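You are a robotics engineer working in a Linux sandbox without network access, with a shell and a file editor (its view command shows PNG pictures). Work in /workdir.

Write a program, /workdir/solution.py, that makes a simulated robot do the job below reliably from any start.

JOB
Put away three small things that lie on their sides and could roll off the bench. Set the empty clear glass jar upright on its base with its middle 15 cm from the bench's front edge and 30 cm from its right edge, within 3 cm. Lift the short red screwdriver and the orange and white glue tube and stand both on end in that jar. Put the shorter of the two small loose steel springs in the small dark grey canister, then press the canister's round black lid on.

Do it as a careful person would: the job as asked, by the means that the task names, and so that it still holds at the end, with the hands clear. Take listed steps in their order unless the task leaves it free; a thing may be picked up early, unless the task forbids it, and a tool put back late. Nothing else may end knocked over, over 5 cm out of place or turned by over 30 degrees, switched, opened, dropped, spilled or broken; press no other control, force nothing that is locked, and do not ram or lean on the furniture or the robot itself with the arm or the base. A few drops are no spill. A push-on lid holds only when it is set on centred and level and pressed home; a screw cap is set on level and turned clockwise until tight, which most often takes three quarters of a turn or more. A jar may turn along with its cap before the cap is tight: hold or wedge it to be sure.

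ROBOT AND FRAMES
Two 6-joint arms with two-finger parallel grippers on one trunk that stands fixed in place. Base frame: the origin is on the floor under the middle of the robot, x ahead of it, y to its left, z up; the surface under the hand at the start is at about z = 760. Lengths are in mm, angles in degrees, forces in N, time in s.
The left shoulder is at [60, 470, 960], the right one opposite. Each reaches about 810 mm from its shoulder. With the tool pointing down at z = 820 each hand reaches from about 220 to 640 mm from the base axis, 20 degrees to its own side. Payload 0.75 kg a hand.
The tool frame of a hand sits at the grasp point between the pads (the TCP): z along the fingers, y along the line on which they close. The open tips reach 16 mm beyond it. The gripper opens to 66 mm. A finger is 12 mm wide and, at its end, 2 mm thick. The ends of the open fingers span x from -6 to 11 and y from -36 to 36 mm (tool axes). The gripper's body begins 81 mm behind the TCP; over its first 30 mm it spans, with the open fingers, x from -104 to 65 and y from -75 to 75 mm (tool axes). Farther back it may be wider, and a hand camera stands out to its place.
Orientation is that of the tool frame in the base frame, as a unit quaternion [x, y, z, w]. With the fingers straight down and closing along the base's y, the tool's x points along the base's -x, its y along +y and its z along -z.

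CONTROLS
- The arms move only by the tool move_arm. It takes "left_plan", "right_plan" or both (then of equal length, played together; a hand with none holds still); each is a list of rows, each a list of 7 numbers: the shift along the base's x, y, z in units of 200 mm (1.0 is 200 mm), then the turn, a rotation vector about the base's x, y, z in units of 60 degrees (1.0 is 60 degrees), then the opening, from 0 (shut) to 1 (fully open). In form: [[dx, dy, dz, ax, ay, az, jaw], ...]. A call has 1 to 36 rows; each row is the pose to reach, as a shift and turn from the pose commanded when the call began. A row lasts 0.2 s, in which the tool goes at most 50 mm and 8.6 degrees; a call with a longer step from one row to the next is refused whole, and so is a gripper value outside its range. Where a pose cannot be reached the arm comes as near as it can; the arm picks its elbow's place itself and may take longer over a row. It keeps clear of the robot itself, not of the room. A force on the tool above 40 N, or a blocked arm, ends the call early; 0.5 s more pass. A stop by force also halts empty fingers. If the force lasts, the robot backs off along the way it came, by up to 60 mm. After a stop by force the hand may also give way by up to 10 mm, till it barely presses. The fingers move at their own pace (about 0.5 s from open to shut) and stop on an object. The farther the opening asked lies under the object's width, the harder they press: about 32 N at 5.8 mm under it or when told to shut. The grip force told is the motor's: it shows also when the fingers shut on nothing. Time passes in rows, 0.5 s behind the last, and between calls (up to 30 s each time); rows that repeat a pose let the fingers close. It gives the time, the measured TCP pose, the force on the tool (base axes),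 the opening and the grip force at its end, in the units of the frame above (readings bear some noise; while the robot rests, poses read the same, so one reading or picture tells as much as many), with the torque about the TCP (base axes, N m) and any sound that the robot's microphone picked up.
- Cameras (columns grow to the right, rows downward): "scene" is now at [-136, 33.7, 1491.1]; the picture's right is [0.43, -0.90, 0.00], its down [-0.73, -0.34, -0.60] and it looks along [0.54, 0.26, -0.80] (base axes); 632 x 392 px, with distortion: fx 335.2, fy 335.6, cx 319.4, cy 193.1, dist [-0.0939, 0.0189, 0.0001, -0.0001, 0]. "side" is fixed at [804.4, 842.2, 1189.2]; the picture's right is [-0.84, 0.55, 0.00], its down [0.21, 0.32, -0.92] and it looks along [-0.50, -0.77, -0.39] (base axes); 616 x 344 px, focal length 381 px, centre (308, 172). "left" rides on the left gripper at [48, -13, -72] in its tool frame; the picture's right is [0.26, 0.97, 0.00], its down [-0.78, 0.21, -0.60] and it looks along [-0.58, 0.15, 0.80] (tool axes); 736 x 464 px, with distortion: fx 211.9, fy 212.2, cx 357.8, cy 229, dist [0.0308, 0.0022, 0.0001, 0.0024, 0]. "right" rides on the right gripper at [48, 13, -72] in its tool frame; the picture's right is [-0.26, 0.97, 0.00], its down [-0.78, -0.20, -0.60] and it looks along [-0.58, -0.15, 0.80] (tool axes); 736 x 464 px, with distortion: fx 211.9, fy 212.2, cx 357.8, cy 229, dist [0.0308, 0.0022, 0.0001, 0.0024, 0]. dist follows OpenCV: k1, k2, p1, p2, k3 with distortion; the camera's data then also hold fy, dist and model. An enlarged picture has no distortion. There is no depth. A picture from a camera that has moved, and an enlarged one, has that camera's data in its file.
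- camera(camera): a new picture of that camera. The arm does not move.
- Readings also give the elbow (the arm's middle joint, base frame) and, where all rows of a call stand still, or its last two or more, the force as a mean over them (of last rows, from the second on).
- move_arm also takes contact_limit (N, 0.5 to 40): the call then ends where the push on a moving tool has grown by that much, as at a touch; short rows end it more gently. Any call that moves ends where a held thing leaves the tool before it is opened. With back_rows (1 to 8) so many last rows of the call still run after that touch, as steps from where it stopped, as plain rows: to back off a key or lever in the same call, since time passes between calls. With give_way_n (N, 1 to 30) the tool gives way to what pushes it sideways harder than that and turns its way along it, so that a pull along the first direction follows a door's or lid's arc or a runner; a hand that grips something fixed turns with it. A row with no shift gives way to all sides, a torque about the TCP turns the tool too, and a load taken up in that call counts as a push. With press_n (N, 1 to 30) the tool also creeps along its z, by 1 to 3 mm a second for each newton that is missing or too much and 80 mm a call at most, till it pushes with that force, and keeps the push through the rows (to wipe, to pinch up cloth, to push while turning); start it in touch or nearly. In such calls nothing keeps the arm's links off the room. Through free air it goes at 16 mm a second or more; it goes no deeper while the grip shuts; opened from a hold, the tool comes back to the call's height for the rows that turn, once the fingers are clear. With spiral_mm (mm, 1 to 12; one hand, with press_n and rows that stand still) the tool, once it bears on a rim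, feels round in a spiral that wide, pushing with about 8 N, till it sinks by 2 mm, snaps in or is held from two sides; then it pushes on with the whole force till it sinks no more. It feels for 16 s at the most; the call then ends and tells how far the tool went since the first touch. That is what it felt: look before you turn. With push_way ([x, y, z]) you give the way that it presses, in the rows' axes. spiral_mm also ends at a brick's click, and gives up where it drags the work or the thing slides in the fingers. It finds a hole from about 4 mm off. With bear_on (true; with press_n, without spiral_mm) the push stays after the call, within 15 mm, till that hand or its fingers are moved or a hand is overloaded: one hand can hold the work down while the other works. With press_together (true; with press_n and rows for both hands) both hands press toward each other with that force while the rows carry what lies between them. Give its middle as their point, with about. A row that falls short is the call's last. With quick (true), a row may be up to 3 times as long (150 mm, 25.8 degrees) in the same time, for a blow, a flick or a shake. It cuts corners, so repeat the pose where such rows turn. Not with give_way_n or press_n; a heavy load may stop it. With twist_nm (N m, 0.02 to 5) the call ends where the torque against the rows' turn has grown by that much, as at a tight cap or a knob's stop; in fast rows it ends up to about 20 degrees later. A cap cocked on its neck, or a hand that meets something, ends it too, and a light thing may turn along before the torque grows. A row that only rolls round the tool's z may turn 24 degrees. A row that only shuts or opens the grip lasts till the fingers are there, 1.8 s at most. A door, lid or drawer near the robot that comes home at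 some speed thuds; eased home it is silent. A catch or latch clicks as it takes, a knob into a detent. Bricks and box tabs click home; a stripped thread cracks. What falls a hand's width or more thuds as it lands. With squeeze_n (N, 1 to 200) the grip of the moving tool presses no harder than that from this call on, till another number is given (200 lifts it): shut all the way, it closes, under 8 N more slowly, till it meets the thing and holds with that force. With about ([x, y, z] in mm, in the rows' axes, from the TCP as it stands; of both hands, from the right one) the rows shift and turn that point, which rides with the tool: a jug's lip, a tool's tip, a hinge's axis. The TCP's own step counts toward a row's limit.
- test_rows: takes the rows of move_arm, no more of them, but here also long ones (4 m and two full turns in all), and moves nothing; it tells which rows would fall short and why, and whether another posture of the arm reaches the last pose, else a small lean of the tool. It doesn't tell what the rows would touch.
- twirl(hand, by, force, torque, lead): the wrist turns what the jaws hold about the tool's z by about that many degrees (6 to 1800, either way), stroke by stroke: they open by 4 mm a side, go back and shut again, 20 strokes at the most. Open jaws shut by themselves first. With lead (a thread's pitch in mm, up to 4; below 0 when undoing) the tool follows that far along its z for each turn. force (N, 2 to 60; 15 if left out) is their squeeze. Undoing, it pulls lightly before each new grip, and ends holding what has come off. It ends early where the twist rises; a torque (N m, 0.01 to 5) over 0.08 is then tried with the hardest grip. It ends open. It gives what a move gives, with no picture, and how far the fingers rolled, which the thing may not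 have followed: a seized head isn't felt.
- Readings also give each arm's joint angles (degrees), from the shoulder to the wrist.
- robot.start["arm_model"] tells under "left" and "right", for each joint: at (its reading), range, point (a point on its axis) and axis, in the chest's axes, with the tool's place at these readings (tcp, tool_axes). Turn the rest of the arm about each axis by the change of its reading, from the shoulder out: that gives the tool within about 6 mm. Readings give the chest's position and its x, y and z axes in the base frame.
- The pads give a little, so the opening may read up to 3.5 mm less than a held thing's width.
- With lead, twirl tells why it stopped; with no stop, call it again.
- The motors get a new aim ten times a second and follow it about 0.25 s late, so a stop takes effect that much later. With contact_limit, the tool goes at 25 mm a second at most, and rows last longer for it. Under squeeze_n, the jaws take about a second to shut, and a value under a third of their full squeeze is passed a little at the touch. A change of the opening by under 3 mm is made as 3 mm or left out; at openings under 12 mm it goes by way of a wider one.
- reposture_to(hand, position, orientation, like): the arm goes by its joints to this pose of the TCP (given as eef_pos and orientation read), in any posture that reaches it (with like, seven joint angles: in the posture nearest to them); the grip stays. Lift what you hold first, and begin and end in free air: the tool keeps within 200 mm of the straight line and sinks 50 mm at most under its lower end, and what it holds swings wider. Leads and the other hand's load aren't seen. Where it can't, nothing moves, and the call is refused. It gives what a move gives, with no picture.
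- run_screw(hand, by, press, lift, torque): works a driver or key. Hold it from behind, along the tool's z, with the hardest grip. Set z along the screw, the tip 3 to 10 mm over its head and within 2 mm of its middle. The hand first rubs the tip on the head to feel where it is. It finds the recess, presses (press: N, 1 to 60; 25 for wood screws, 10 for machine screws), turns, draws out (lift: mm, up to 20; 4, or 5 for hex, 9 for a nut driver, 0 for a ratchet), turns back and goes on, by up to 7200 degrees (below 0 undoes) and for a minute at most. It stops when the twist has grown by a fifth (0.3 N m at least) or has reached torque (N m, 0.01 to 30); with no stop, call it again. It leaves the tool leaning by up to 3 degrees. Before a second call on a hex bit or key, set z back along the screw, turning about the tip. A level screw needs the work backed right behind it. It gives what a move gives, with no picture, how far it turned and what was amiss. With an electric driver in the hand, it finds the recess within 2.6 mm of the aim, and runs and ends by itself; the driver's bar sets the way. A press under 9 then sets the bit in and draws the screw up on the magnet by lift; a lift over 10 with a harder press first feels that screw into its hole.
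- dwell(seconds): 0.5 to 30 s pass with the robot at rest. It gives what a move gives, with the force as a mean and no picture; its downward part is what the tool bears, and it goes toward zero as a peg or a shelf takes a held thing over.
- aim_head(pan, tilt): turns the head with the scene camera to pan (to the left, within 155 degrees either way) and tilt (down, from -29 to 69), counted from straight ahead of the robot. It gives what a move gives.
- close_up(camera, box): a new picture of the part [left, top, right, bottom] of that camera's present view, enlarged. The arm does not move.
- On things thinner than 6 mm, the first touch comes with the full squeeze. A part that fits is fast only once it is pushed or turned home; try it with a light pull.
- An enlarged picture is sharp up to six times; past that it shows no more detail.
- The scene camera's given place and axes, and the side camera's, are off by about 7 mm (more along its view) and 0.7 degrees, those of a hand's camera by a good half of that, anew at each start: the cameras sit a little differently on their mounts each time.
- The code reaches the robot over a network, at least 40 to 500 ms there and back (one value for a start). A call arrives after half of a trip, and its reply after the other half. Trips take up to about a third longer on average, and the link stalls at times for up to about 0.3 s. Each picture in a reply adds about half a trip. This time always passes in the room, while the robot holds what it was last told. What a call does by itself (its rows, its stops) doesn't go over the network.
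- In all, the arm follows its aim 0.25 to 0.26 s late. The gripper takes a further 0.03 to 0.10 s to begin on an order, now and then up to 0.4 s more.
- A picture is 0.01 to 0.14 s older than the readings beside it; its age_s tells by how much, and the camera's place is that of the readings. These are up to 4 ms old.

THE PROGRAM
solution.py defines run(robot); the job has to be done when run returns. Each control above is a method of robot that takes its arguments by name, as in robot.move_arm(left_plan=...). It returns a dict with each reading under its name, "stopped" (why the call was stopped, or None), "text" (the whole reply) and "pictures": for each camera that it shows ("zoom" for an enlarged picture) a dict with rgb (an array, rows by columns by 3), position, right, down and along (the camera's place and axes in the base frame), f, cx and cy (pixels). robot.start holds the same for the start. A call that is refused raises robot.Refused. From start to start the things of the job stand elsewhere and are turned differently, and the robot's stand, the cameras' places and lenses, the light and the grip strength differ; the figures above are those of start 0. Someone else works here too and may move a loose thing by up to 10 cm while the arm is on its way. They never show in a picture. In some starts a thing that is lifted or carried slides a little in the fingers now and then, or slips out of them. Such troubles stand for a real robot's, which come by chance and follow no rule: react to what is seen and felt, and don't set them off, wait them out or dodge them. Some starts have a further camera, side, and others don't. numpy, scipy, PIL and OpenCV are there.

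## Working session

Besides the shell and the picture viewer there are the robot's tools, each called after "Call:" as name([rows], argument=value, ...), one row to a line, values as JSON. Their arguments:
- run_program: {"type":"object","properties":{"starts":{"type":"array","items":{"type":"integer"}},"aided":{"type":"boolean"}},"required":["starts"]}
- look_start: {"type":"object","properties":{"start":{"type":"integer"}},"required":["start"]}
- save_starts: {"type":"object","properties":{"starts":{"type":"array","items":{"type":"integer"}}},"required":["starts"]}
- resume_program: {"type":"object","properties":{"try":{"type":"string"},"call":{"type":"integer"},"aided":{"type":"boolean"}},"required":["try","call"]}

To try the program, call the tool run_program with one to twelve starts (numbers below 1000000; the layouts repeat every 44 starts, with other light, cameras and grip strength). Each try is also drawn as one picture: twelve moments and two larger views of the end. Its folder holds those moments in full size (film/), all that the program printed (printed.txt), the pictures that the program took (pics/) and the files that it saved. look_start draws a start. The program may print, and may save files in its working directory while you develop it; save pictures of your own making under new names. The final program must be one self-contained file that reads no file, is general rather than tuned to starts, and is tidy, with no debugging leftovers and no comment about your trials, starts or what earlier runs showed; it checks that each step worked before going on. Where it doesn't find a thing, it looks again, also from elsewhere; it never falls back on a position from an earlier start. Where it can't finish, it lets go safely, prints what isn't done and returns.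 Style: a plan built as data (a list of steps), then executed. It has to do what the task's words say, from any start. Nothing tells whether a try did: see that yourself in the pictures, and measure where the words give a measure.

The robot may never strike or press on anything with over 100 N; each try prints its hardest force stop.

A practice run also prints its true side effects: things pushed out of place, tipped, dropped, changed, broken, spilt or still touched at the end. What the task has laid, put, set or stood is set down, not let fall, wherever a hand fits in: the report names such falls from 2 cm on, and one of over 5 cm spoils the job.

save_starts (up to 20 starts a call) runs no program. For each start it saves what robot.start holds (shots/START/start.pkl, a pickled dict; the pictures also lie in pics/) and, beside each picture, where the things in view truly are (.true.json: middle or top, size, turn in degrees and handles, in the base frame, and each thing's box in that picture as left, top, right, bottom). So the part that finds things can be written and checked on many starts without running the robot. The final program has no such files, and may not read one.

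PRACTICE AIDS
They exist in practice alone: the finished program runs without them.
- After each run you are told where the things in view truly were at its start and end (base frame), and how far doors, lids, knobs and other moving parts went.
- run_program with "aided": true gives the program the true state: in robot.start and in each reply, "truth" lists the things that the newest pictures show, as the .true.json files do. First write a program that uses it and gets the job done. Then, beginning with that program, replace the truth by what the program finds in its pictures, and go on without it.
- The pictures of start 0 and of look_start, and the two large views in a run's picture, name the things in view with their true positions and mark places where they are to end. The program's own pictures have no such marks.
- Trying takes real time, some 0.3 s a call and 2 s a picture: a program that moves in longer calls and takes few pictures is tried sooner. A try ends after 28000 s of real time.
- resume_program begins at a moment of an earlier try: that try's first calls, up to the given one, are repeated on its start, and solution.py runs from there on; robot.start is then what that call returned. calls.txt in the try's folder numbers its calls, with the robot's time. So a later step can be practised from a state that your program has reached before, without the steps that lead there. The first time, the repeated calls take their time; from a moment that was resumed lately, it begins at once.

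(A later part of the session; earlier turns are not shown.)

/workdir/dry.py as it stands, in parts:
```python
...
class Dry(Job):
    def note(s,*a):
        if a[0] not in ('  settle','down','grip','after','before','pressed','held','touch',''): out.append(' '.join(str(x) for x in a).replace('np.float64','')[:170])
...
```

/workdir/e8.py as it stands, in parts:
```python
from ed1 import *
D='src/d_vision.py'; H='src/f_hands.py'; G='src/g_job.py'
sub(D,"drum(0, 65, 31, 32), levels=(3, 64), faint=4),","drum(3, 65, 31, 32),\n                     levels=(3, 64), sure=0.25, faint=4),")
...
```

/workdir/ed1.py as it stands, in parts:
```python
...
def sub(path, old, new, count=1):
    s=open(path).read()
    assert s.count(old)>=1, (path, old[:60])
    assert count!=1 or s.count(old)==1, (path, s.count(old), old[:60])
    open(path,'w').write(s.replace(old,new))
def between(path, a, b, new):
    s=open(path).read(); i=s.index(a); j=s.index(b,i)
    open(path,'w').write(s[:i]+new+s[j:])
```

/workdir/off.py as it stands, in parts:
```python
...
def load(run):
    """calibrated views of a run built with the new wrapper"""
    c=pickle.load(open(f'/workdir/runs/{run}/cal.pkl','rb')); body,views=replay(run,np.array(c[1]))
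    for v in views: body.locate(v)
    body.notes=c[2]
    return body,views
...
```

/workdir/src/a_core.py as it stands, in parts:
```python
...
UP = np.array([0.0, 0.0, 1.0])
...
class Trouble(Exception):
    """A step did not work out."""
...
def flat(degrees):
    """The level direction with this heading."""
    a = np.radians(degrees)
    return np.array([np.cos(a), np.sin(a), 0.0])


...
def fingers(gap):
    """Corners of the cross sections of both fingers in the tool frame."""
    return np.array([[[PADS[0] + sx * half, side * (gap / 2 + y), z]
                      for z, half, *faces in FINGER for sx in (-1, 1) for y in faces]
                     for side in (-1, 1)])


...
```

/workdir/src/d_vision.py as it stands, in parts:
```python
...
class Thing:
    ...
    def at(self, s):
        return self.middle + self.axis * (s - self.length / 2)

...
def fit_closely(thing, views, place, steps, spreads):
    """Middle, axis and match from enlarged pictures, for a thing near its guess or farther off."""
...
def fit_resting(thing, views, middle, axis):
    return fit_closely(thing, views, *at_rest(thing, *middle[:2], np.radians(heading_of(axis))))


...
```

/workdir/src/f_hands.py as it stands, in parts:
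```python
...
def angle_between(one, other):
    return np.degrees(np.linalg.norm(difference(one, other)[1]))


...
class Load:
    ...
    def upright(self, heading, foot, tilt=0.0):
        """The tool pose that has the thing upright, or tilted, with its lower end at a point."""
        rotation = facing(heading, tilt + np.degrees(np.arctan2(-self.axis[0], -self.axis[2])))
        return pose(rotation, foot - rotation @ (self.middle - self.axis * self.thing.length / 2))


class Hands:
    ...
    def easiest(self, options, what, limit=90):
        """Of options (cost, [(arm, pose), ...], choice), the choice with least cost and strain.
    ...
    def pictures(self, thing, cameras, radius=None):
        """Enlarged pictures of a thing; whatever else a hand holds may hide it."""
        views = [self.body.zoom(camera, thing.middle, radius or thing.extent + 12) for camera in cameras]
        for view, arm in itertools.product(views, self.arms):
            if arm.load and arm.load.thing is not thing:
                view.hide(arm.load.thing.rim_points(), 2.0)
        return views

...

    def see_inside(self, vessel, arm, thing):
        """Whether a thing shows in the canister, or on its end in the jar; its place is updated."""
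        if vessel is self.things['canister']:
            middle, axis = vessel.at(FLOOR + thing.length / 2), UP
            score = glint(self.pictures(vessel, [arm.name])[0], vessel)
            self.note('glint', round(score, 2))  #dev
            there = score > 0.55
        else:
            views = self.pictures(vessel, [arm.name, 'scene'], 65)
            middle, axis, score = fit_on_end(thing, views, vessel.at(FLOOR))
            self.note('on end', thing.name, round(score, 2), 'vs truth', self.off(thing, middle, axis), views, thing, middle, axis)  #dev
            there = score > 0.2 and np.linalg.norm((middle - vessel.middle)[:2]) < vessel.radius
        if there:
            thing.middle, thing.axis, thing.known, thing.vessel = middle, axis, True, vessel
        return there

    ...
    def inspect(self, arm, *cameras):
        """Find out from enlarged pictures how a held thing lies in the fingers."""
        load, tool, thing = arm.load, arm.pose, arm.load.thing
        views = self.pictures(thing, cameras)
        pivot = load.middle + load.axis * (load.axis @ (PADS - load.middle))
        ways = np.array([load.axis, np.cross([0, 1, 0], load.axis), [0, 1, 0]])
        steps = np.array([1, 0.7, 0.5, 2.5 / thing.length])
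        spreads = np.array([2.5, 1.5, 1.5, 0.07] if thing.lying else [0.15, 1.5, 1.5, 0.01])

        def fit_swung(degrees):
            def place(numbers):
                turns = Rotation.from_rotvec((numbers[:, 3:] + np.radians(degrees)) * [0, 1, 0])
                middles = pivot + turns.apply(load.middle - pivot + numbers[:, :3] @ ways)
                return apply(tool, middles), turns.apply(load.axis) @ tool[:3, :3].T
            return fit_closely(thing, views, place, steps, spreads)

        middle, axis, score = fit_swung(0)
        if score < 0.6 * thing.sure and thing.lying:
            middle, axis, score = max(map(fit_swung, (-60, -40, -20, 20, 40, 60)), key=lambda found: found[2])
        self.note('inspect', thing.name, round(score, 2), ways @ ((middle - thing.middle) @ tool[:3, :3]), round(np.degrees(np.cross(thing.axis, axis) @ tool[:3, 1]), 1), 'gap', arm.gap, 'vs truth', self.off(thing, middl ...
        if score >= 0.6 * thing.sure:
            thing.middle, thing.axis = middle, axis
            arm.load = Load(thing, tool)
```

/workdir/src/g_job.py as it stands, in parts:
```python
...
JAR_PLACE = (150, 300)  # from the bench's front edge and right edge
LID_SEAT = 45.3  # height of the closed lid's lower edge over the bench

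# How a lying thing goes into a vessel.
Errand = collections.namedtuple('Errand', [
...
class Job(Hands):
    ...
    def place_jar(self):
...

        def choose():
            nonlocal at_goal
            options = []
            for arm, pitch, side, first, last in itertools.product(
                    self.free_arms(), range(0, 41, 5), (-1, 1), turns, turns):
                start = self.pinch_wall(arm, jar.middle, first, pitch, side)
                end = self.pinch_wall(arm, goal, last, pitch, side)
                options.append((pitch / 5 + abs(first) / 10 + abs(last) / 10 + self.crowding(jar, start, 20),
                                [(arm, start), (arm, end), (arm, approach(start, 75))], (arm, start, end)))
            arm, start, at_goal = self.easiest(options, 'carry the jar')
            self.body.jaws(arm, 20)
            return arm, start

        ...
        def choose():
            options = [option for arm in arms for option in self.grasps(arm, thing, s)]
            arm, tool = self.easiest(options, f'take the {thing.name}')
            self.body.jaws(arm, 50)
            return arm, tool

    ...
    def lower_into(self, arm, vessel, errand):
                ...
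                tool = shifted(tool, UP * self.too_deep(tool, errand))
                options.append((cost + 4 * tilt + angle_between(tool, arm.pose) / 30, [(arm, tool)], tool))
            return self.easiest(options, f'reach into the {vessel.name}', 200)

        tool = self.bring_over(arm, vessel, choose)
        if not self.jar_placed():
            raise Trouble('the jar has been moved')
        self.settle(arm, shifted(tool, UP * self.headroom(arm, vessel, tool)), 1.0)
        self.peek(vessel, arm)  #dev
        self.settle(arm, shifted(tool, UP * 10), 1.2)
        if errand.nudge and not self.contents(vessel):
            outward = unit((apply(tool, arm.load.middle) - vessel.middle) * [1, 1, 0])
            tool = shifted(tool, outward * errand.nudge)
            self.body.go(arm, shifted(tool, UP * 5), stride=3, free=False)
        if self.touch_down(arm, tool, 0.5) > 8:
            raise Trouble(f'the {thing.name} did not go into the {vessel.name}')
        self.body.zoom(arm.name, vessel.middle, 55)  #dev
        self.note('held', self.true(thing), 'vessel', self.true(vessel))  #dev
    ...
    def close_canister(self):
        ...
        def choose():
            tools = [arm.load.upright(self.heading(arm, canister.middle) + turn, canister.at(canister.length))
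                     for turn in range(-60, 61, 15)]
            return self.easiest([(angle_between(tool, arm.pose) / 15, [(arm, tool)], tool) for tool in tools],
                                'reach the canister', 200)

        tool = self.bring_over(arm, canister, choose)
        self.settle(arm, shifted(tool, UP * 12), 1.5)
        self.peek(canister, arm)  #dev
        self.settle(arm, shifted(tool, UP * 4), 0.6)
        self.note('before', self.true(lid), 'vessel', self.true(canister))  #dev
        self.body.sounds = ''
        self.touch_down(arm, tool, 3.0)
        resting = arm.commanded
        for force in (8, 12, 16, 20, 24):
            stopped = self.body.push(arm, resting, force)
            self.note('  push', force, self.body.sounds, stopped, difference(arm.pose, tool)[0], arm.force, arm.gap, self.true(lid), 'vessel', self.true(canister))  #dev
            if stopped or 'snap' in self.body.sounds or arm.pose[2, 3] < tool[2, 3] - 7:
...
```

Call:
run_program(starts=[100,101,102,103], aided=true)

```text
start 100: the program ran to its end; ended at 406 s after 292 calls; force stops 0; side effects: none; picture: runs/026_start100/film.png
truly, at the start (base frame, mm): glass jar middle [444.0, -79.0, 792.0], turned 133.0 degrees; workbench end top [300.0, 0.0, 760.0], turned -90.0 degrees; short screwdriver middle [582.0, 403.0, 770.0], turned -99.0 degrees; glue tube middle [585.0, 439.0, 767.0], turned 23.0 degrees; short spring middle [586.0, 305.0, 764.0], turned -69.0 degrees; canister middle [293.0, -30.0, 784.0], turned 121.0 degrees; canister lid middle [320.0, -110.0, 763.0], turned -90.0 degrees; lid middle [542.0, -59.0, 824.0], turned -155.0 degrees; flux jar middle [542.0, -59.0, 794.0], turned -155.0 degrees; soldering iron middle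 [409.0, 295.0, 837.0], turned 28.0 degrees; handle rest middle [289.0, 230.0, 808.0], turned -152.0 degrees; drilling block middle [566.0, 32.0, 802.0], turned -152.0 degrees; cloth tape middle [479.0, 146.0, 784.0], turned -90.0 degrees; slip-joint pliers handle middle [395.0, 246.0, 768.0], turned to 0.0 degrees (shut 0.0, open 28.0); slip-joint pliers middle [405.0, 272.0, 768.0], turned -155.0 degrees; bag of cable middle [691.0, -111.0, 831.0], turned -90.0 degrees
truly, at the end (base frame, mm): glass jar middle [444.0, -79.0, 792.0], turned 133.0 degrees; workbench end top [300.0, 0.0, 760.0], turned -90.0 degrees; short screwdriver middle [582.0, 403.0, 770.0], turned -99.0 degrees; glue tube middle [585.0, 439.0, 767.0], turned 23.0 degrees; short spring middle [586.0, 305.0, 764.0], turned -69.0 degrees; canister middle [293.0, -30.0, 784.0], turned 121.0 degrees; insulating tape middle [393.0, 408.0, 786.0], turned -90.0 degrees; guitar string middle [351.0, 609.0, 767.0]; soldering iron middle [409.0, 295.0, 837.0], turned 28.0 degrees; insulating tape middle [402.0, 395.0, 768.0], turned -90.0 degrees; long-nose pliers middle [467.0, 464.0, 766.0], turned -173.0 degrees; long-nose pliers handle middle [449.0, 448.0, 766.0], turned to -0.0 degrees (shut 0.0, open 28.0); sixth tuner key middle [509.0, 551.0, 795.0], turned to -0.0 degrees (shut 0.0, open 360.0); large screwdriver middle [541.0, 548.0, 773.0], turned -65.0 degrees; guitar string middle [352.0, 677.0, 777.0]; fifth tuner key middle [536.0, 537.0, 795.0], turned to -0.0 degrees (shut 0.0, open 360.0)
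truly, parts that move: slip-joint pliers handle turns from 0 (shut) to 28 (open) degrees: 0 at the start, 0 to 0 on the way, 0 at the end; long-nose pliers handle turns from 0 (shut) to 28 (open) degrees: -0 at the start, -0 to -0 on the way, -0 at the end; sixth tuner key turns from 0 (shut) to 360 (open) degrees: -0 at the start, -0 to -0 on the way, -0 at the end; fifth tuner key turns from 0 (shut) to 360 (open) degrees: -0 at the start, -0 to -0 on the way, -0 at the end
03, 0.66], [-0.36, -0.09, -0.13], [0.34, -0.39, -0.83], [0.13, 0.67, 1.06], [-0.41, 1.48, 0.56], [-0.54, -0.01, -0.04]]
run12b left [[0.67, 0.0, 0.66], [-0.34, 1.49, -0.04], [0.08, -0.17, -1.74], [-0.02, 0.63, 0.16], [0.4, -0.61, 0.16], [-0.29, 0.14, -1.14]]
old right [[0.58, -0.49, 0.1], [-0.51, -0.27, 1.4], [-0.88, -0.13, 1.61], [-0.44, 0.43, 1.4], [-0.17, -0.09, 0.51], [0.18, -0.48, -3.39]]
run8 right [[0.68, 0.42, 0.31], [-0.26, 0.01, -0.39], [0.23, 0.91, 0.51], [-0.5, -0.3, 0.21], [0.08, 0.69, 3.3], [-0.37, -1.13, -0.99]]
run12 right [[-0.34, 0.64, -1.09], [-0.15, 1.71, 1.21], [0.2, -0.33, -0.59], [1.58, 1.42, 2.21], [0.77, -0.02, -1.39], [0.54, -0.84, -1.09]]
run12b right [[0.28, 0.33, -0.99], [-0.01, 1.75, 0.11], [-0.62, -0.42, -0.79], [-0.18, -0.21, -0.49], [0.9, 0.8, 0.21], [0.39, -0.55, 0.91]]
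old right [[0.69, 0.51, -0.02], [-0.5, -0.99, -1.83], [-0.37, 0.55, 0.38], [-0.06, 0.89, 0.79], [0.28, 0.04, -0.12], [-0.55, -1.3, 0.07]]
run8 right [[-0.63, 0.29, -2.64], [0.59, 0.08, 1.89], [0.55, -1.75, -1.43], [0.2, -1.06, 0.67], [-0.3, 0.66, 0.69], [-0.38, 0.23, -3.02]]
run12 right [[0.8, 1.21, -0.53], [-0.13, -0.51, -0.32], [0.39, 0.86, -0.52], [-1.09, -0.44, -0.23], [-0.79, -0.04, -0.63], [-0.23, -0.21, 0.48]]
run12b right [[-0.2, -0.09, -1.23], [-1.12, -0.33, 0.78], [-0.97, 0.33, -0.63], [0.9, 2.16, -1.11], [-0.21, -0.53, -1.02], [0.39, -0.29, 0.98]]
old right [[1.31, -0.4, -0.5], [0.49, 0.02, 0.4], [0.09, 0.22, 0.7], [-0.08, 0.64, 0.6], [-0.24, 0.39, 0.2], [-0.86, -0.49, -0.4]]
run8 right [[1.03, 0.07, -1.01], [0.49, -0.62, -0.31], [-0.13, 0.8, 0.79], [-0.18, 0.34, -0.5], [-0.49, 0.09, 1.4], [-0.21, 0.88, -0.31]]
run12 right [[0.94, 0.29, 0.39], [1.11, -0.11, -0.5], [-0.11, -0.8, -0.32], [-0.8, -0.13, 0.41], [-1.41, 0.27, -0.01], [-0.78, 0.94, 0.2]]
run12b right [[0.45, -0.46, 0.39], [0.42, -0.48, -2.32], [0.56, -0.61, -0.3], [1.31, 3.19, 0.1], [-0.29, -0.61, 0.5], [-0.31, -1.02, -0.01]]
old right [[-0.21, -0.02, 0.87], [0.18, 0.69, 0.18], [-0.62, -0.03, -0.52], [-0.59, -0.17, -0.82], [0.38, 0.14, 0.97], [0.08, -0.16, 0.47]]
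run8 right [[1.94, 0.74, 0.08], [0.95, 1.02, 1.08], [-0.96, 1.15, 1.38], [-0.99, 1.53, 0.58], [-1.21, -1.62, 0.87], [-1.07, -1.9, -3.12]]
run12 right [[0.51, 0.41, -1.12], [-0.15, 0.02, -0.22], [0.04, -0.92, 0.48], [0.75, 0.82, -0.12], [0.51, 0.93, -0.62], [0.08, 0.01, -0.52]]
run12b right [[-0.67, 0.7, -0.02], [-0.15, 0.52, -0.12], [1.23, 0.55, -0.02], [-0.17, 0.1, 1.58], [-0.11, -1.16, -1.83], [0.29, -0.96, 0.37]]
real s 230

start 101: the program crashed; ended at 212 s after 163 calls; force stops 0; side effects: none; picture: runs/026_start101/film.png
truly, at the start (base frame, mm): glass jar middle [382.0, -69.0, 792.0], turned 15.0 degrees; workbench end top [300.0, 0.0, 760.0], turned -90.0 degrees; short screwdriver middle [582.0, 403.0, 770.0], turned -99.0 degrees; glue tube middle [585.0, 439.0, 767.0], turned 23.0 degrees; short spring middle [586.0, 304.0, 764.0], turned -69.0 degrees; canister middle [292.0, 20.0, 784.0], turned 7.0 degrees; soldering iron middle [409.0, 295.0, 837.0], turned 28.0 degrees; handle rest middle [289.0, 230.0, 808.0], turned -152.0 degrees; slip-joint pliers middle [405.0, 272.0, 768.0], turned -155.0 degrees; slip-joint pliers handle middle [395.0, 246.0, 768.0], turned to 0.0 degrees (shut 0.0, open 28.0); insulating tape middle [393.0, 408.0, 786.0], turned -90.0 degrees; insulating tape middle [402.0, 395.0, 768.0], turned -90.0 degrees; tape scrap middle [447.0, 382.0, 766.0], turned -90.0 degrees; cloth tape middle [479.0, 146.0, 784.0], turned -90.0 degrees; iron stand middle [494.0, 355.0, 807.0], turned -165.0 degrees; canister lid middle [320.0, -110.0, 763.0], turned -90.0 degrees
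truly, at the end (base frame, mm): glass jar middle [382.0, -69.0, 792.0], turned 15.0 degrees; workbench end top [300.0, 0.0, 760.0], turned -90.0 degrees; short screwdriver middle [582.0, 403.0, 770.0], turned -99.0 degrees; glue tube middle [585.0, 439.0, 767.0], turned 23.0 degrees; short spring middle [586.0, 304.0, 764.0], turned -69.0 degrees; canister middle [292.0, 20.0, 784.0], turned 7.0 degrees; handle rest middle [289.0, 230.0, 808.0], turned -152.0 degrees; soldering iron middle [409.0, 295.0, 837.0], turned 28.0 degrees; slip-joint pliers handle middle [395.0, 246.0, 768.0], turned to 0.0 degrees (shut 0.0, open 28.0); cloth tape middle [479.0, 146.0, 784.0], turned -90.0 degrees; canister lid middle [320.0, -110.0, 763.0], turned -90.0 degrees; slip-joint pliers middle [405.0, 272.0, 768.0], turned -155.0 degrees; long spring middle [506.0, 217.0, 764.0], turned -55.0 degrees; insulating tape middle [393.0, 408.0, 786.0], turned -90.0 degrees; drilling block middle [566.0, 31.0, 802.0], turned -152.0 degrees; lid middle [542.0, -59.0, 824.0], turned -155.0 degrees
truly, parts that move: slip-joint pliers handle turns from 0 (shut) to 28 (open) degrees: 0 at the start, 0 to 0 on the way, 0 at the end; long-nose pliers handle turns from 0 (shut) to 28 (open) degrees: -0 at the start, -0 to -0 on the way, -0 at the end; sixth tuner key turns from 0 (shut) to 360 (open) degrees: -0 at the start, -0 to -0 on the way, -0 at the end; fifth tuner key turns from 0 (shut) to 360 (open) degrees: -0 at the start, -0 to -0 on the way, -0 at the end
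1, -1.1, 0.84]]
run12 left [[-0.29, -0.36, -0.63], [-0.45, -0.15, 0.56], [-0.24, 1.22, -0.44], [0.15, -0.02, 0.56], [0.04, -0.5, -0.55], [-0.08, -0.16, -1.35]]
run12b left [[0.06, 0.7, -0.04], [0.83, -0.58, 0.36], [0.71, -1.36, 0.87], [-0.56, 0.72, -1.74], [-1.34, 0.4, -2.54], [-0.44, -0.4, -0.04]]
old left [[0.57, 0.47, 0.58], [-0.25, -0.78, 1.47], [-0.85, 0.32, -1.23], [-0.3, 0.12, 0.64], [0.47, -0.56, -0.13], [-0.11, -0.95, 0.08]]
run8 left [[-0.44, -0.21, 0.36], [-0.15, 1.02, -2.13], [0.55, 0.52, 0.67], [0.72, -0.57, -0.44], [0.55, -0.39, -0.03], [-0.25, 0.81, -0.93]]
run12 left [[0.19, 1.57, -0.14], [-0.2, -0.38, 1.67], [1.88, -0.2, 1.47], [0.48, 0.6, -0.23], [0.06, 0.49, -0.94], [-0.14, -0.21, 0.26]]
run12b left [[-0.33, -0.03, -0.82], [0.17, -1.26, -0.74], [-1.9, 0.65, -1.34], [-1.42, -0.53, -1.44], [0.14, -0.71, 0.17], [-0.26, -0.01, 1.37]]
old left [[0.05, 0.3, 0.55], [0.89, -0.01, 0.25], [-1.15, -0.98, -0.15], [0.2, -0.04, -0.55], [0.37, 0.3, -0.05], [0.62, 0.69, -0.06]]
run8 left [[-0.28, 1.29, 0.44], [0.36, -1.17, -0.25], [0.29, -1.6, -1.46], [-0.66, 0.94, -0.45], [0.66, 0.53, 1.25], [0.59, 0.41, -0.85]]
run12 left [[-0.95, -1.2, 0.15], [1.64, 1.34, 0.45], [0.76, -0.58, 0.85], [-0.27, -0.15, -1.05], [-0.69, 0.19, 0.05], [-0.07, 0.17, -0.35]]
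run12b left [[-0.69, 0.31, -0.85], [-0.74, 0.83, -2.55], [-0.98, -0.28, 0.55], [-0.18, 0.12, -0.55], [0.02, 0.92, 0.55], [0.72, -0.18, 0.85]]
old right [[-0.32, 0.06, -1.57], [-0.34, -0.02, -1.57], [0.41, 0.61, 2.93], [-0.14, -1.19, -1.98], [0.54, 0.65, 1.53], [0.89, 0.25, 3.23]]
run8 right [[-0.11, 1.13, 1.44], [0.91, 1.03, 0.93], [0.71, 0.73, 1.03], [-0.48, -0.54, -2.37], [-0.23, 1.37, 2.04], [-0.85, 0.18, -1.97]]
real s 125
Traceback (most recent call last):
  File "solution.py", line 2123, in run
    try: _run(r)
         ~~~~^^^
  File "solution.py", line 2080, in run
    body.go(arm, shifted(target, UP * 60 + rng.uniform(-40, 40, 3) * [1, 1, 0]))
    ~~~~~~~^^^^^^^^^^^^^^^^^^^^^^^^^^^^^^^^^^^^^^^^^^^^^^^^^^^^^^^^^^^^^^^^^^^^^
  File "solution.py", line 451, in go
    path = self.route(arm, targets, stride)
  File "solution.py", line 430, in route
    raise Trouble(f'the {arm.name} hand cannot reach {target[:3, 3].round()}')
<run_path>.Trouble: the right hand cannot reach [290. 114. 966.]

start 102: the program ran to its end; ended at 369 s after 292 calls; force stops 0; side effects: none; picture: runs/026_start102/film.png
truly, at the start (base frame, mm): glass jar middle [446.0, -28.0, 792.0], turned -91.0 degrees; workbench end top [300.0, 0.0, 760.0], turned -90.0 degrees; short screwdriver middle [582.0, 403.0, 770.0], turned -99.0 degrees; glue tube middle [585.0, 439.0, 767.0], turned 23.0 degrees; short spring middle [586.0, 304.0, 764.0], turned -69.0 degrees; canister middle [270.0, 16.0, 784.0], turned 117.0 degrees; soldering iron middle [409.0, 295.0, 837.0], turned 28.0 degrees; handle rest middle [289.0, 230.0, 808.0], turned -152.0 degrees; canister lid middle [320.0, -110.0, 763.0], turned -90.0 degrees; slip-joint pliers handle middle [395.0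, 246.0, 768.0], turned to 0.0 degrees (shut 0.0, open 28.0); slip-joint pliers middle [405.0, 272.0, 768.0], turned -155.0 degrees; lid middle [542.0, -59.0, 824.0], turned -155.0 degrees; cloth tape middle [479.0, 146.0, 784.0], turned -90.0 degrees; insulating tape middle [393.0, 408.0, 786.0], turned -90.0 degrees; insulating tape middle [402.0, 395.0, 768.0], turned -90.0 degrees; long spring middle [506.0, 217.0, 764.0], turned -55.0 degrees
truly, at the end (base frame, mm): glass jar middle [446.0, -28.0, 792.0], turned -91.0 degrees; workbench end top [300.0, 0.0, 760.0], turned -90.0 degrees; short screwdriver middle [582.0, 403.0, 770.0], turned -99.0 degrees; glue tube middle [585.0, 439.0, 767.0], turned 23.0 degrees; short spring middle [586.0, 304.0, 764.0], turned -69.0 degrees; canister middle [270.0, 16.0, 784.0], turned 117.0 degrees; insulating tape middle [393.0, 408.0, 786.0], turned -90.0 degrees; guitar string middle [351.0, 609.0, 767.0]; soldering iron middle [409.0, 295.0, 837.0], turned 28.0 degrees; insulating tape middle [402.0, 395.0, 768.0], turned -90.0 degrees; long-nose pliers middle [468.0, 464.0, 766.0], turned -173.0 degrees; long-nose pliers handle middle [449.0, 448.0, 766.0], turned to -0.0 degrees (shut 0.0, open 28.0); sixth tuner key middle [509.0, 550.0, 795.0], turned to -0.0 degrees (shut 0.0, open 360.0); large screwdriver middle [541.0, 548.0, 773.0], turned -65.0 degrees; guitar string middle [352.0, 677.0, 777.0]; fifth tuner key middle [536.0, 537.0, 795.0], turned to -0.0 degrees (shut 0.0, open 360.0)
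truly, parts that move: slip-joint pliers handle turns from 0 (shut) to 28 (open) degrees: 0 at the start, 0 to 0 on the way, 0 at the end; long-nose pliers handle turns from 0 (shut) to 28 (open) degrees: -0 at the start, -0 to -0 on the way, -0 at the end; sixth tuner key turns from 0 (shut) to 360 (open) degrees: -0 at the start, -0 to -0 on the way, -0 at the end; fifth tuner key turns from 0 (shut) to 360 (open) degrees: -0 at the start, -0 to -0 on the way, -0 at the end
[-0.43, 0.95, -1.32], [-0.46, -1.05, 0.88], [-0.44, 0.43, -0.22], [2.36, -0.47, 0.48], [-0.46, -0.8, -0.32]]
run12b left [[0.76, -0.87, 0.88], [-0.13, 0.09, 0.47], [-0.46, 0.6, 0.78], [1.0, -1.93, 0.27], [0.57, 1.19, -1.43], [-0.23, 1.79, -0.63]]
old right [[-1.04, -0.86, -4.43], [0.06, 0.18, 1.77], [0.64, 0.23, 0.37], [-0.77, -1.24, -3.03], [0.16, 1.09, 3.47], [0.11, 0.93, 1.27]]
run8 right [[1.04, -0.07, -1.43], [0.21, -1.27, -0.93], [0.85, -0.41, 0.47], [-1.26, 0.82, 2.87], [-0.56, -0.5, -1.13], [-0.06, 0.95, -0.13]]
run12 right [[0.15, -0.07, -1.93], [-1.19, 0.95, -0.03], [0.26, 0.64, 2.87], [0.69, -1.86, -1.83], [-1.77, 0.38, 2.87], [-1.53, 0.37, -1.83]]
run12b right [[0.89, 0.11, -4.03], [0.89, -1.59, -0.13], [0.99, 3.67, 4.77], [-0.66, -0.2, 1.27], [-0.31, 0.76, -1.03], [-0.47, -0.44, -1.73]]
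old right [[-0.62, 2.15, 1.94], [-0.93, 0.61, -1.56], [-1.34, -2.54, -0.96], [0.09, -0.67, 1.24], [0.19, -0.67, 0.94], [0.56, 0.01, 0.24]]
run8 right [[0.78, 0.35, -1.16], [0.34, -0.11, 0.24], [0.89, 0.13, 0.74], [-0.64, 0.31, 1.54], [-0.82, -1.22, -1.26], [0.67, -0.05, -0.06]]
run12 right [[1.54, 2.07, 1.83], [-2.59, -1.38, -0.65], [-1.04, -1.34, -0.16], [-0.09, 1.25, 3.53], [-0.52, 0.05, -2.06], [-0.88, 0.41, -1.76]]
run12b right [[0.03, 0.31, -0.56], [0.04, -1.01, -1.66], [-1.66, -2.13, -6.85], [1.07, 0.85, 4.14], [-0.6, -0.35, -2.96], [0.04, 1.43, 3.43]]
old right [[0.77, -0.8, 0.28], [-0.11, 0.22, 0.78], [-0.56, 0.63, 0.68], [-1.02, 0.55, -0.52], [0.32, 0.36, -0.62], [0.09, -0.8, -1.12]]
run8 right [[-0.78, 0.77, -0.42], [0.56, -0.34, -1.02], [0.27, 0.52, -0.02], [0.18, -0.35, 0.38], [1.06, 0.21, -0.22], [0.36, -0.04, 0.38]]
run12 right [[0.17, 0.27, -1.32], [0.53, -0.11, 0.88], [1.62, 0.27, -0.22], [-0.17, 0.01, 0.28], [0.51, 1.19, 0.78], [-0.22, -0.62, -0.82]]
run12b right [[-0.55, -0.54, 0.98], [0.68, 1.38, -1.92], [-0.9, 0.02, 0.08], [-0.62, -2.02, -1.12], [0.12, -0.06, -1.62], [0.11, 0.07, -0.32]]
old right [[-0.28, 0.39, -1.92], [-0.45, 0.53, 0.01], [-0.2, -0.26, -0.5], [-0.17, -0.14, -0.3], [0.75, 0.83, 2.31], [1.1, -0.05, -0.0]]
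run8 right [[0.86, 0.48, 0.11], [-0.49, 0.46, 0.19], [-0.24, -0.21, 0.48], [-0.63, -0.4, -0.89], [-0.39, -0.53, 0.42], [0.9, 0.15, 1.6]]
run12 right [[0.19, -0.73, -1.2], [0.33, 0.04, 1.59], [0.67, 1.23, -0.01], [-0.83, 0.3, -0.99], [-1.3, -1.38, -0.52], [-0.98, -0.71, -0.92]]
run12b right [[-0.51, 0.37, 2.0], [-0.11, 1.57, -0.9], [-0.2, 0.15, 1.3], [0.89, 0.8, -0.32], [0.91, -0.01, -0.09], [0.41, -0.51, -0.39]]
real s 210

start 103: the program crashed; ended at 259 s after 184 calls; force stops 0; side effects: none; picture: runs/026_start103/film.png
truly, at the start (base frame, mm): glass jar middle [448.0, -32.0, 792.0], turned 57.0 degrees; workbench end top [300.0, 0.0, 760.0], turned -90.0 degrees; short screwdriver middle [582.0, 403.0, 770.0], turned -99.0 degrees; glue tube middle [585.0, 439.0, 767.0], turned 23.0 degrees; short spring middle [586.0, 305.0, 764.0], turned -69.0 degrees; canister middle [237.0, 26.0, 784.0], turned 63.0 degrees; soldering iron middle [409.0, 295.0, 837.0], turned 28.0 degrees; canister lid middle [320.0, -110.0, 763.0], turned -90.0 degrees; lid middle [542.0, -59.0, 824.0], turned -155.0 degrees; insulating tape middle [393.0, 408.0, 786.0], turned -90.0 degrees; slip-joint pliers middle [405.0, 272.0, 768.0], turned -155.0 degrees; handle rest middle [289.0, 230.0, 808.0], turned -152.0 degrees; slip-joint pliers handle middle [395.0, 246.0, 768.0], turned to 0.0 degrees (shut 0.0, open 28.0); insulating tape middle [402.0, 395.0, 768.0], turned -90.0 degrees; flux jar middle [542.0, -59.0, 794.0], turned -155.0 degrees; tape scrap middle [447.0, 382.0, 766.0], turned -90.0 degrees
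truly, at the end (base frame, mm): glass jar middle [448.0, -32.0, 792.0], turned 57.0 degrees; workbench end top [300.0, 0.0, 760.0], turned -90.0 degrees; short screwdriver middle [582.0, 403.0, 770.0], turned -99.0 degrees; glue tube middle [585.0, 439.0, 767.0], turned 23.0 degrees; short spring middle [586.0, 305.0, 764.0], turned -69.0 degrees; canister middle [237.0, 26.0, 784.0], turned 63.0 degrees; handle rest middle [289.0, 230.0, 808.0], turned -152.0 degrees; canister lid middle [320.0, -110.0, 763.0], turned -90.0 degrees; cloth tape middle [479.0, 146.0, 784.0], turned -90.0 degrees; soldering iron middle [409.0, 295.0, 837.0], turned 28.0 degrees; lid middle [542.0, -59.0, 824.0], turned -155.0 degrees; slip-joint pliers handle middle [395.0, 246.0, 768.0], turned to 0.0 degrees (shut 0.0, open 28.0); insulating tape middle [393.0, 408.0, 786.0], turned -90.0 degrees; drilling block middle [566.0, 32.0, 802.0], turned -152.0 degrees; flux jar middle [542.0, -59.0, 794.0], turned -155.0 degrees; slip-joint pliers middle [405.0, 272.0, 768.0], turned -155.0 degrees
truly, parts that move: slip-joint pliers handle turns from 0 (shut) to 28 (open) degrees: 0 at the start, 0 to 0 on the way, 0 at the end; long-nose pliers handle turns from 0 (shut) to 28 (open) degrees: -0 at the start, -0 to -0 on the way, -0 at the end; sixth tuner key turns from 0 (shut) to 360 (open) degrees: -0 at the start, -0 to -0 on the way, -0 at the end; fifth tuner key turns from 0 (shut) to 360 (open) degrees: -0 at the start, -0 to -0 on the way, -0 at the end
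, 0.37, 0.62], [0.34, -0.94, 0.12], [0.6, 0.23, 0.83], [0.68, -0.38, 0.41], [0.01, 0.3, 0.72]]
old left [[0.36, -0.12, 0.28], [0.19, -0.03, 0.78], [-0.08, -0.18, 0.18], [-1.05, -0.32, -2.22], [-0.31, -0.83, 2.18], [-0.21, -0.44, -1.42]]
run8 left [[-0.04, -0.57, 0.08], [0.27, 0.36, -0.42], [0.48, 0.21, -0.32], [-0.23, -0.42, 0.17], [-0.24, -0.37, 0.18], [0.2, 0.14, -0.12]]
run12 left [[0.75, -0.67, 0.68], [0.51, -0.04, -0.12], [-0.89, -0.43, 1.27], [-0.15, 0.33, -0.72], [0.59, -0.16, 0.08], [0.58, 0.08, -0.02]]
run12b left [[0.35, 0.13, 0.78], [0.71, -0.5, -1.02], [0.77, -1.25, -0.52], [0.48, -0.99, 0.18], [-0.32, 0.81, 0.18], [0.0, 0.54, -0.12]]
old left [[0.3, -1.1, 1.35], [-0.41, -0.01, 0.25], [-0.31, -0.21, 0.25], [-0.11, -0.41, 0.95], [-0.2, 0.67, -1.04], [0.74, 0.18, -0.94]]
run8 left [[0.8, -0.45, 1.35], [0.56, -0.91, 5.25], [-0.77, 0.05, -1.94], [-0.48, 0.5, -1.34], [0.05, -0.89, -0.15], [-0.4, 0.4, -0.85]]
run12 left [[0.61, -0.31, -0.04], [-0.32, 0.7, 0.14], [-0.27, -1.12, 0.75], [-0.53, 0.03, 0.86], [0.03, 0.16, -1.74], [0.02, 0.95, -0.24]]
run12b left [[0.06, -0.07, -0.63], [0.77, -0.51, 0.35], [-0.18, -0.02, 1.85], [-0.08, -0.6, -0.84], [-0.06, 0.01, 1.15], [0.14, 0.31, -0.15]]
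old right [[0.35, 0.75, 1.04], [-0.26, 0.25, -0.15], [-0.26, 0.05, -0.35], [0.14, 0.25, -0.55], [0.05, -0.27, -0.75], [0.02, 0.43, 2.94]]
run8 right [[0.22, 0.1, -1.25], [0.57, 0.09, -0.65], [-0.25, 0.15, -0.34], [-0.53, 0.39, 0.25], [-0.11, -0.53, 0.55], [-0.01, -0.33, -1.85]]
run12 right [[1.37, 0.58, -0.34], [-0.84, 0.7, 1.05], [-0.75, 0.7, -0.84], [-0.24, 0.45, -0.14], [0.09, 0.01, 0.95], [0.06, -0.91, -1.05]]
run12b right [[0.57, 0.09, -1.35], [0.26, 0.59, 1.75], [-0.05, 0.15, -1.64], [-0.43, -0.21, 1.05], [0.35, -0.5, -1.64], [0.17, -0.82, -0.74]]
real s 152
Traceback (most recent call last):
  File "solution.py", line 2123, in run
    try: _run(r)
         ~~~~^^^
  File "solution.py", line 2081, in run
    body.go(arm, shifted(target, UP * 12))
    ~~~~~~~^^^^^^^^^^^^^^^^^^^^^^^^^^^^^^^
  File "solution.py", line 451, in go
    path = self.route(arm, targets, stride)
  File "solution.py", line 430, in route
    raise Trouble(f'the {arm.name} hand cannot reach {target[:3, 3].round()}')
<run_path>.Trouble: the right hand cannot reach [343.  62. 918.]
```

```bash
cd /workdir; grep -h 'peek' runs/025_start*/notes.txt | sed 's/[()]//g; s/glass //' | cut -d' ' -f3- | paste - - - - | cut -c1-230; for r in 022 023 024; do python3 jumps.py $r | grep -v '^[^ ]* [0-9]* inspect' | cut -c1-200; done; for s in 022_start109 024_start130 024_start133; do n=$(python3 jumps.py ${s:0:3} | grep $s | grep -o '[0-9]* canister \[' | head -1 | cut -d' ' -f1); echo $s $n; awk -v n=$n '$1>=n-8 && $1<=n+5' runs/$s/notes.txt | cut -c1-140; done
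```

```text
jar [0.38, 1.2, 0.58, 1.6, 0.52, 0.8]	jar [0.65, 0.1, 0.54, 3.7, 0.42, 3.8]	canister [0.64, 0.6, 0.6, 0.6, 0.62, 0.3]	canister [0.52, 0.6, 0.6, 1.0, 0.6, 0.4]
jar [0.46, 0.4, 0.6, 1.7, 0.56, 1.7]	jar [0.62, 0.1, 0.53, 0.5, 0.6, 0.5]	canister [0.65, 1.3, 0.55, 2.4, 0.55, 1.4]	canister [0.0, 0.0, 0.53, 2.6, 0.52, 1.7]
canister [0.5, 0.4, 0.0, 0.0, 0.5, 0.4]	jar [0.63, 0.1, 0.55, 2.0, 0.54, 0.8]	jar [0.63, 0.1, 0.51, 1.6, 0.57, 0.6]	canister [0.71, 0.2, 0.45, 1.2, 0.63, 0.3]
canister [0.58, 0.2, 0.0, 0.0, 0.58, 0.2]	jar [0.52, 0.3, 0.58, 0.6, 0.57, 0.5]	jar [0.54, 1.0, 0.52, 1.1, 0.5, 0.4]	canister [0.64, 0.4, 0.59, 0.8, 0.64, 0.5]
canister [0.55, 0.4, 0.48, 0.0, 0.59, 0.2]	jar [0.36, 1.0, 0.54, 1.6, 0.42, 1.4]	jar [0.58, 0.4, 0.46, 0.6, 0.54, 0.3]	canister [0.63, 0.2, 0.5, 3.2, 0.5, 0.2]
canister [0.47, 1.5, 0.5, 4.5, 0.4, 3.9]	jar [0.52, 0.7, 0.58, 2.2, 0.56, 1.7]	jar [0.63, 0.6, 0.52, 2.4, 0.41, 1.1]	canister [0.68, 0.3, 0.57, 1.4, 0.65, 0.5]
canister [0.0, 0.0, 0.48, 2.1, 0.46, 2.1]	jar [0.38, 0.9, 0.6, 0.5, 0.57, 0.6]	jar [0.62, 1.1, 0.56, 1.9, 0.59, 1.1]	canister [0.71, 0.9, 0.65, 2.1, 0.59, 0.9]
canister [0.63, 0.0, 0.0, 0.0, 0.63, 0.0]	canister [0.64, 1.2, 0.0, 0.0, 0.64, 1.2]	canister [0.62, 1.0, 0.0, 0.0, 0.62, 1.0]	canister [0.63, 0.3, 0.0, 0.0, 0.63, 0.3]
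canister [0.63, 0.6, 0.34, 1.5, 0.59, 0.5]	jar [0.63, 0.1, 0.53, 2.1, 0.48, 0.8]	jar [0.63, 0.1, 0.53, 2.1, 0.53, 0.9]	canister [0.59, 0.6, 0.38, 1.1, 0.54, 0.5]
canister [0.47, 0.5, 0.44, 1.7, 0.5, 0.5]	jar [0.28, 3.0, 0.6, 1.1, 0.53, 1.2]	jar [0.6, 0.7, 0.54, 1.0, 0.57, 0.3]	canister [0.69, 0.1, 0.51, 1.0, 0.59, 0.7]
canister [0.0, 0.0, 0.49, 2.1, 0.49, 2.2]	jar [0.41, 0.8, 0.59, 2.4, 0.38, 2.6]	jar [0.53, 0.8, 0.53, 0.9, 0.56, 0.8]	canister [0.62, 0.2, 0.49, 3.6, 0.51, 0.6]
canister [0.0, 0.0, 0.51, 2.8, 0.43, 0.4]	jar [0.44, 0.2, 0.62, 0.5, 0.58, 0.2]	jar [0.64, 0.3, 0.4, 3.7, 0.59, 1.1]	canister [0.66, 0.3, 0.37, 2.3, 0.59, 1.0]
canister [-0.0, 0.0, 0.52, 1.3, 0.44, 0.5]	jar [0.42, 0.2, 0.6, 1.2, 0.52, 0.9]	jar [0.66, 0.4, 0.52, 2.9, 0.45, 1.1]	canister [0.61, 0.9, 0.0, 0.0, 0.61, 0.9]
canister [0.33, 0.4, 0.29, 3.2, 0.37, 0.6]			
022_start109 180 canister [264, -25, 784]->[289, 38, 784]; 181 canister [289, 38, 784]->[296, 55, 784]; 120 inspect screwdriver 0.39 [-5.2  4.1 -1.6] 1.2; 270 inspect short spring 0.21 [ 0.2 -0.4 -0.9
023_start115 83 glass jar [429, -75, 792]->[456, -18, 792]
024_start124 91 glass jar [414, 19, 792]->[464, -45, 792]
024_start125 90 glass jar [418, -79, 792]->[463, 8, 792]
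024_start126 96 glass jar [409, -30, 803]->[401, 4, 792]; 117 glass jar [401, 4, 792]->[481, -31, 792]; 152 glass jar [481, -28, 807]->[366, 151, 812]; 212 inspect screwdriver 0.29 [-7.5  1.3 -1.5] 0.
024_start127 93 glass jar [431, -30, 792]->[421, -99, 792]
024_start130 192 canister [249, -61, 784]->[262, -10, 784]; 193 canister [262, -10, 784]->[267, 8, 784]
024_start133 186 canister [305, -37, 784]->[240, -60, 784]
022_start109 180
174   settle 4 2.0
175 down [0.3 1.6 0.3] [ 3.1 -5.9  6.8] 
178 take the glue tube cost 1.9 [('right', 'h29 p15 r0', 28, 22)]
182 refit glue tube 0.6 by [ 1.1 -0.6  0. ] vs truth [-0.4, -3.0, 0.5] tilt 90/90
183   settle 1 0.4
184 refit glue tube 0.6 by [-0.3  0.3  0. ] vs truth [-0.8, -2.7, 0.5] tilt 90/90
024_start130 192
186   settle 4 0.7
187 down [ 1.2  0.4 -0.3] [-6.7  9.7  5.1] 
190 take the glue tube cost 0.3 [('right', 'h62 p15 r0', 32, 25)]
194 refit glue tube 0.59 by [ 0.8 -0.7  0. ] vs truth [-10.9, -4.2, 0.5] tilt 90/90
195   settle 1 0.9
196 refit glue tube 0.56 by [ 0.1 -0.1  0. ] vs truth [-10.8, -4.2, 0.5] tilt 90/90
024_start133 186
178 set the glue tube down cost 27.0 [('left', 'h66 p-0 r-10', 34, 23), ('right', 'h66 p10 r0', 21, 18)]
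180   settle 1 1.5
181 down [-0.3  0.7  0.4] [-0.6 -3.5  9.5] 
184 take the glue tube cost 6.5 [('right', 'h67 p15 r-7', 25, 21)]
188 refit glue tube 0.58 by [3.4 0.3 0. ] vs truth [-5.7, 0.1, 0.5] tilt 90/90
189   settle 1 0.9
190 refit glue tube 0.55 by [0.  0.1 0. ] vs truth [-5.7, 0.2, 0.5] tilt 90/90
```

```bash
cd /workdir; grep -E ' == |TROUBLE|spot|held|after|glint' runs/025_start139/notes.txt | cut -c1-190; grep -h -B3 'grip glass jar' runs/025_start*/notes.txt | grep -c .; grep -h 'refit glass jar' runs/025_start*/notes.txt | awk '{print $5}' | sort -n | head -12 | tr '\n' ' '; echo; grep -h -B1 'grip glue tube' runs/025_start*/notes.txt | grep down | cut -c1-60
```

```text
0 == look over the bench
76 spot glass jar [([446.0, 0.0], 0.67), ([277.0, 253.0], 0.39), ([399.0, 446.0], 0.37)] [441.0, -4.0, 792.0] tilt 0
76 spot canister [([299.0, 139.0], 0.77), ([741.0, 109.0], 0.38), ([540.0, -6.0], 0.33)] [294.0, 136.0, 784.0] tilt 0
76 spot canister lid [([326.0, -58.0], 0.75), ([553.0, 450.0], 0.4), ([265.0, 254.0], 0.38)] [320.0, -60.0, 763.0] tilt 0
76 spot screwdriver [([583.0, 458.0], 0.7), ([448.0, 522.0], 0.35), ([552.0, 455.0], 0.35)] [582.0, 453.0, 770.0] tilt 83
76 spot glue tube [([584.0, 498.0], 0.66), ([592.0, 480.0], 0.34), ([728.0, 548.0], 0.16)] [585.0, 489.0, 767.0] tilt 90
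87 spot glass jar [([446.0, 1.0], 0.67), ([277.0, 252.0], 0.39), ([399.0, 446.0], 0.36)] [441.0, -4.0, 792.0] tilt 0
87 spot canister [([299.0, 139.0], 0.78), ([741.0, 109.0], 0.36), ([540.0, -6.0], 0.33)] [294.0, 136.0, 784.0] tilt 0
87 spot canister lid [([326.0, -58.0], 0.75), ([552.0, 450.0], 0.4), ([266.0, 254.0], 0.39)] [320.0, -60.0, 763.0] tilt 0
87 spot screwdriver [([583.0, 458.0], 0.71), ([552.0, 454.0], 0.35), ([448.0, 522.0], 0.34)] [582.0, 453.0, 770.0] tilt 83
87 spot glue tube [([584.0, 498.0], 0.68), ([592.0, 480.0], 0.35), ([578.0, 520.0], 0.23)] [585.0, 489.0, 767.0] tilt 90
87 == set the jar at its place
112 spot glass jar [([445.0, 60.0], 0.59), ([554.0, 80.0], 0.4), ([284.0, 136.0], 0.36)] [440.0, 56.0, 792.0] tilt 0
129 == stand the screwdriver in the jar
201 held [365.0, 157.0, 815.0] tilt 180 vessel [375.0, 146.0, 792.0] tilt 0
203 after [365.0, 156.0, 811.0] tilt 180 vessel [375.0, 147.0, 792.0] tilt 0
209 == stand the glue tube in the jar
272 held [382.0, 141.0, 796.0] tilt 179 vessel [375.0, 147.0, 792.0] tilt 0
274 after [382.0, 141.0, 795.0] tilt 180 vessel [375.0, 147.0, 792.0] tilt 0
282 == put the short spring in the canister
282 spot short spring [([587.0, 359.0], 0.65), ([618.0, 309.0], 0.5), ([613.0, 321.0], 0.47)] [586.0, 354.0, 764.0] tilt 90
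350 held [294.0, 135.0, 796.0] tilt 175 vessel [294.0, 136.0, 784.0] tilt 0
353 after [299.0, 132.0, 777.0] tilt 180 vessel [293.0, 135.0, 784.0] tilt 0
358 glint 1.46
358 == press the lid on the canister
386 after [292.0, 135.0, 809.0] tilt 0 vessel [292.0, 135.0, 784.0] tilt 0
386 == look over the result
59
0.12 0.32 0.4 0.4 0.4 0.42 0.42 0.42 0.42 0.42 0.43 0.43 
173 down [-0.  -0.4 -2.7] [5.4 0.5 7. ] 
196 down [ 1.2  1.3 -0.3] [ -6.5 -11.4   5.4] 
177 down [-0.3  0.  -0.9] [4.7 1.1 7.1] 
203 down [-0.  -0.7  0.5] [ -4.3 -12.6  10.7] 
178 down [ 0.5  0.3 -2.1] [15.2 -1.  10.4] 
195 down [ 0.8 -0.2 -0.5] [ -8.2 -11.3   7.3] 
219 down [-0.8 -0.4  0.2] [-18.    0.3   7. ] 
238 down [-0.6 -0.8  0.5] [ 2.4  3.  12. ] 
168 down [-0.2 -0.2  0.1] [3.1 0.7 8.9] 
186 down [1.  1.1 1.5] [ -7.8 -16.    5.1] 
166 down [-1.4 -0.1 -1.3] [0.5 0.8 8.3] 
183 down [ 0.4 -0.2 -0.2] [-1.4 -2.3  8.6] 
169 down [ 0.5  0.9 -1.4] [4.2 0.3 5. ] 
190 down [0.1 1.9 2.6] [-1.9 -4.2  4.3] 
187 down [-1.8 -0.4 -1.9] [ 0.9 -0.7  7.2] 
206 down [-0.6 -0.6 -0.7] [ 2.6  3.4 10.2] 
168 down [-0.4 -0.2 -0.6] [-2.7  1.1 10.5] 
187 down [-0.5 -0.7  0.1] [-1.4 -3.8 10.7] 
171 down [0.1 0.8 2.7] [ 4.3 -0.3 13.9] 
188 down [1.5 1.1 1.5] [ -7.2 -11.9   8.6] 
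175 down [-0.9 -0.6 -0.1] [-0.3 -0.9  5.4] 
196 down [ 0.1 -0.4  0.2] [ 0.1  0.2 13.6] 
172 down [-0.4 -0.5 -1. ] [3.5 0.6 6.4] 
194 down [-0.3 -1.9 -0.7] [-1.5  0.6 11.3] 
```

```bash
cd /workdir; cp -r src src_025; cat > e.py <<'E'
from ed1 import *
F,G='src/f_hands.py','src/g_job.py'
sub(F,"""        steps = np.array([1, 0.7, 0.5, 2.5 / thing.length])
        spreads = np.array([2.5, 1.5, 1.5, 0.07] if thing.lying else [0.15, 1.5, 1.5, 0.01])
""","""        steps = np.array([1, 0.7, 0.5, 2.5 / thing.length] if thing.lying else [0, 0.7, 0.5, 0])
""")
sub(F,"return fit_closely(thing, views, place, steps, spreads)","return fit_closely(thing, views, place, steps, np.array([2.5, 1.5, 1.5, 0.07]))")
sub(F,'''"""Find out from enlarged pictures how a held thing lies in the fingers."""''','''"""Find out from enlarged pictures how a held thing lies; a long one may also have swung."""''')
sub(F,'''    def see_inside(self''','''    def check_still_there(self, vessel, arm):
        """A last look at a vessel, from just over it."""
        views = self.pictures(vessel, [arm.name, 'scene'])
        fits = [fit_resting(vessel, some, vessel.middle, UP) for some in (views[:1], views[1:])]
        self.note('peek', vessel.name, [(round(float(s), 2), round(float(np.linalg.norm(m - vessel.middle)), 1)) for m, _, s in fits])  #dev
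        vessel.known = any(score > vessel.sure and np.linalg.norm(middle - vessel.middle) < 6
                           for middle, _, score in fits)
        if not vessel.known:
            raise Trouble(f'the {vessel.name} has been moved')

    def see_inside(self''')
sub(G,"        self.peek(vessel, arm)  #dev\n","        self.check_still_there(vessel, arm)\n")
sub(G,"        self.peek(canister, arm)  #dev\n","        self.check_still_there(canister, arm)\n")
sub(G,"""LID_SEAT = 45.3  # height of the closed lid's lower edge over the bench
""","""LID_SEAT = 45.3  # height of the closed lid's lower edge over the bench
LID_DRIFT = 1.2  # by how much a sinking arm carries the lid away from its shoulder
""")
between(G,"        def choose():\n            tools = [arm.load.upright(self.heading(arm, canister.middle)","            return self.easiest([(angle_between(tool, arm.pose) / 15","""        def choose():
            heading = self.heading(arm, canister.middle)
            aim = canister.at(canister.length) - flat(heading) * LID_DRIFT
            tools = [arm.load.upright(heading + turn, aim) for turn in range(-60, 61, 15)]
""")
E
python3 e.py; cat ed1.py; sed -n '/def close_canister/,/def look_at_lid/p' src/g_job.py
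```

```text
import re
def sub(path, old, new, count=1):
    s=open(path).read()
    assert s.count(old)>=1, (path, old[:60])
    assert count!=1 or s.count(old)==1, (path, s.count(old), old[:60])
    open(path,'w').write(s.replace(old,new))
def between(path, a, b, new):
    s=open(path).read(); i=s.index(a); j=s.index(b,i)
    open(path,'w').write(s[:i]+new+s[j:])
    def close_canister(self):
        lid, canister = self.things['lid'], self.things['canister']
        if self.lost_at(lid, canister):
            self.look_at_lid()
        self.locate(canister)
        arm = self.holder(lid) or self.pick_lid()

        def choose():
            heading = self.heading(arm, canister.middle)
            aim = canister.at(canister.length) - flat(heading) * LID_DRIFT
            tools = [arm.load.upright(heading + turn, aim) for turn in range(-60, 61, 15)]
            return self.easiest([(angle_between(tool, arm.pose) / 15, [(arm, tool)], tool) for tool in tools],
                                'reach the canister', 200)

        tool = self.bring_over(arm, canister, choose)
        self.settle(arm, shifted(tool, UP * 12), 1.5)
        self.check_still_there(canister, arm)
        self.settle(arm, shifted(tool, UP * 4), 0.6)
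        self.note('before', self.true(lid), 'vessel', self.true(canister))  #dev
        self.body.sounds = ''
        self.touch_down(arm, tool, 3.0)
        resting = arm.commanded
        for force in (8, 12, 16, 20, 24):
            stopped = self.body.push(arm, resting, force)
            self.note('  push', force, self.body.sounds, stopped, difference(arm.pose, tool)[0], arm.force, arm.gap, self.true(lid), 'vessel', self.true(canister))  #dev
            if stopped or 'snap' in self.body.sounds or arm.pose[2, 3] < tool[2, 3] - 7:
                break
        self.body.push(arm, resting, 0)
        self.check_load(arm)
        snapped = 'snap' in self.body.sounds
        if snapped or abs(arm.gap - 2 * lid.radius) > 4:
            self.release(arm, 14)
            self.rise(arm, 60)
            if self.look_at_lid() and snapped:
                lid.vessel = canister
        self.note('after', self.true(lid), 'vessel', self.true(canister))  #dev
        if not self.lid_on():
            raise Trouble('the lid did not snap on')

    def look_at_lid(self):
```

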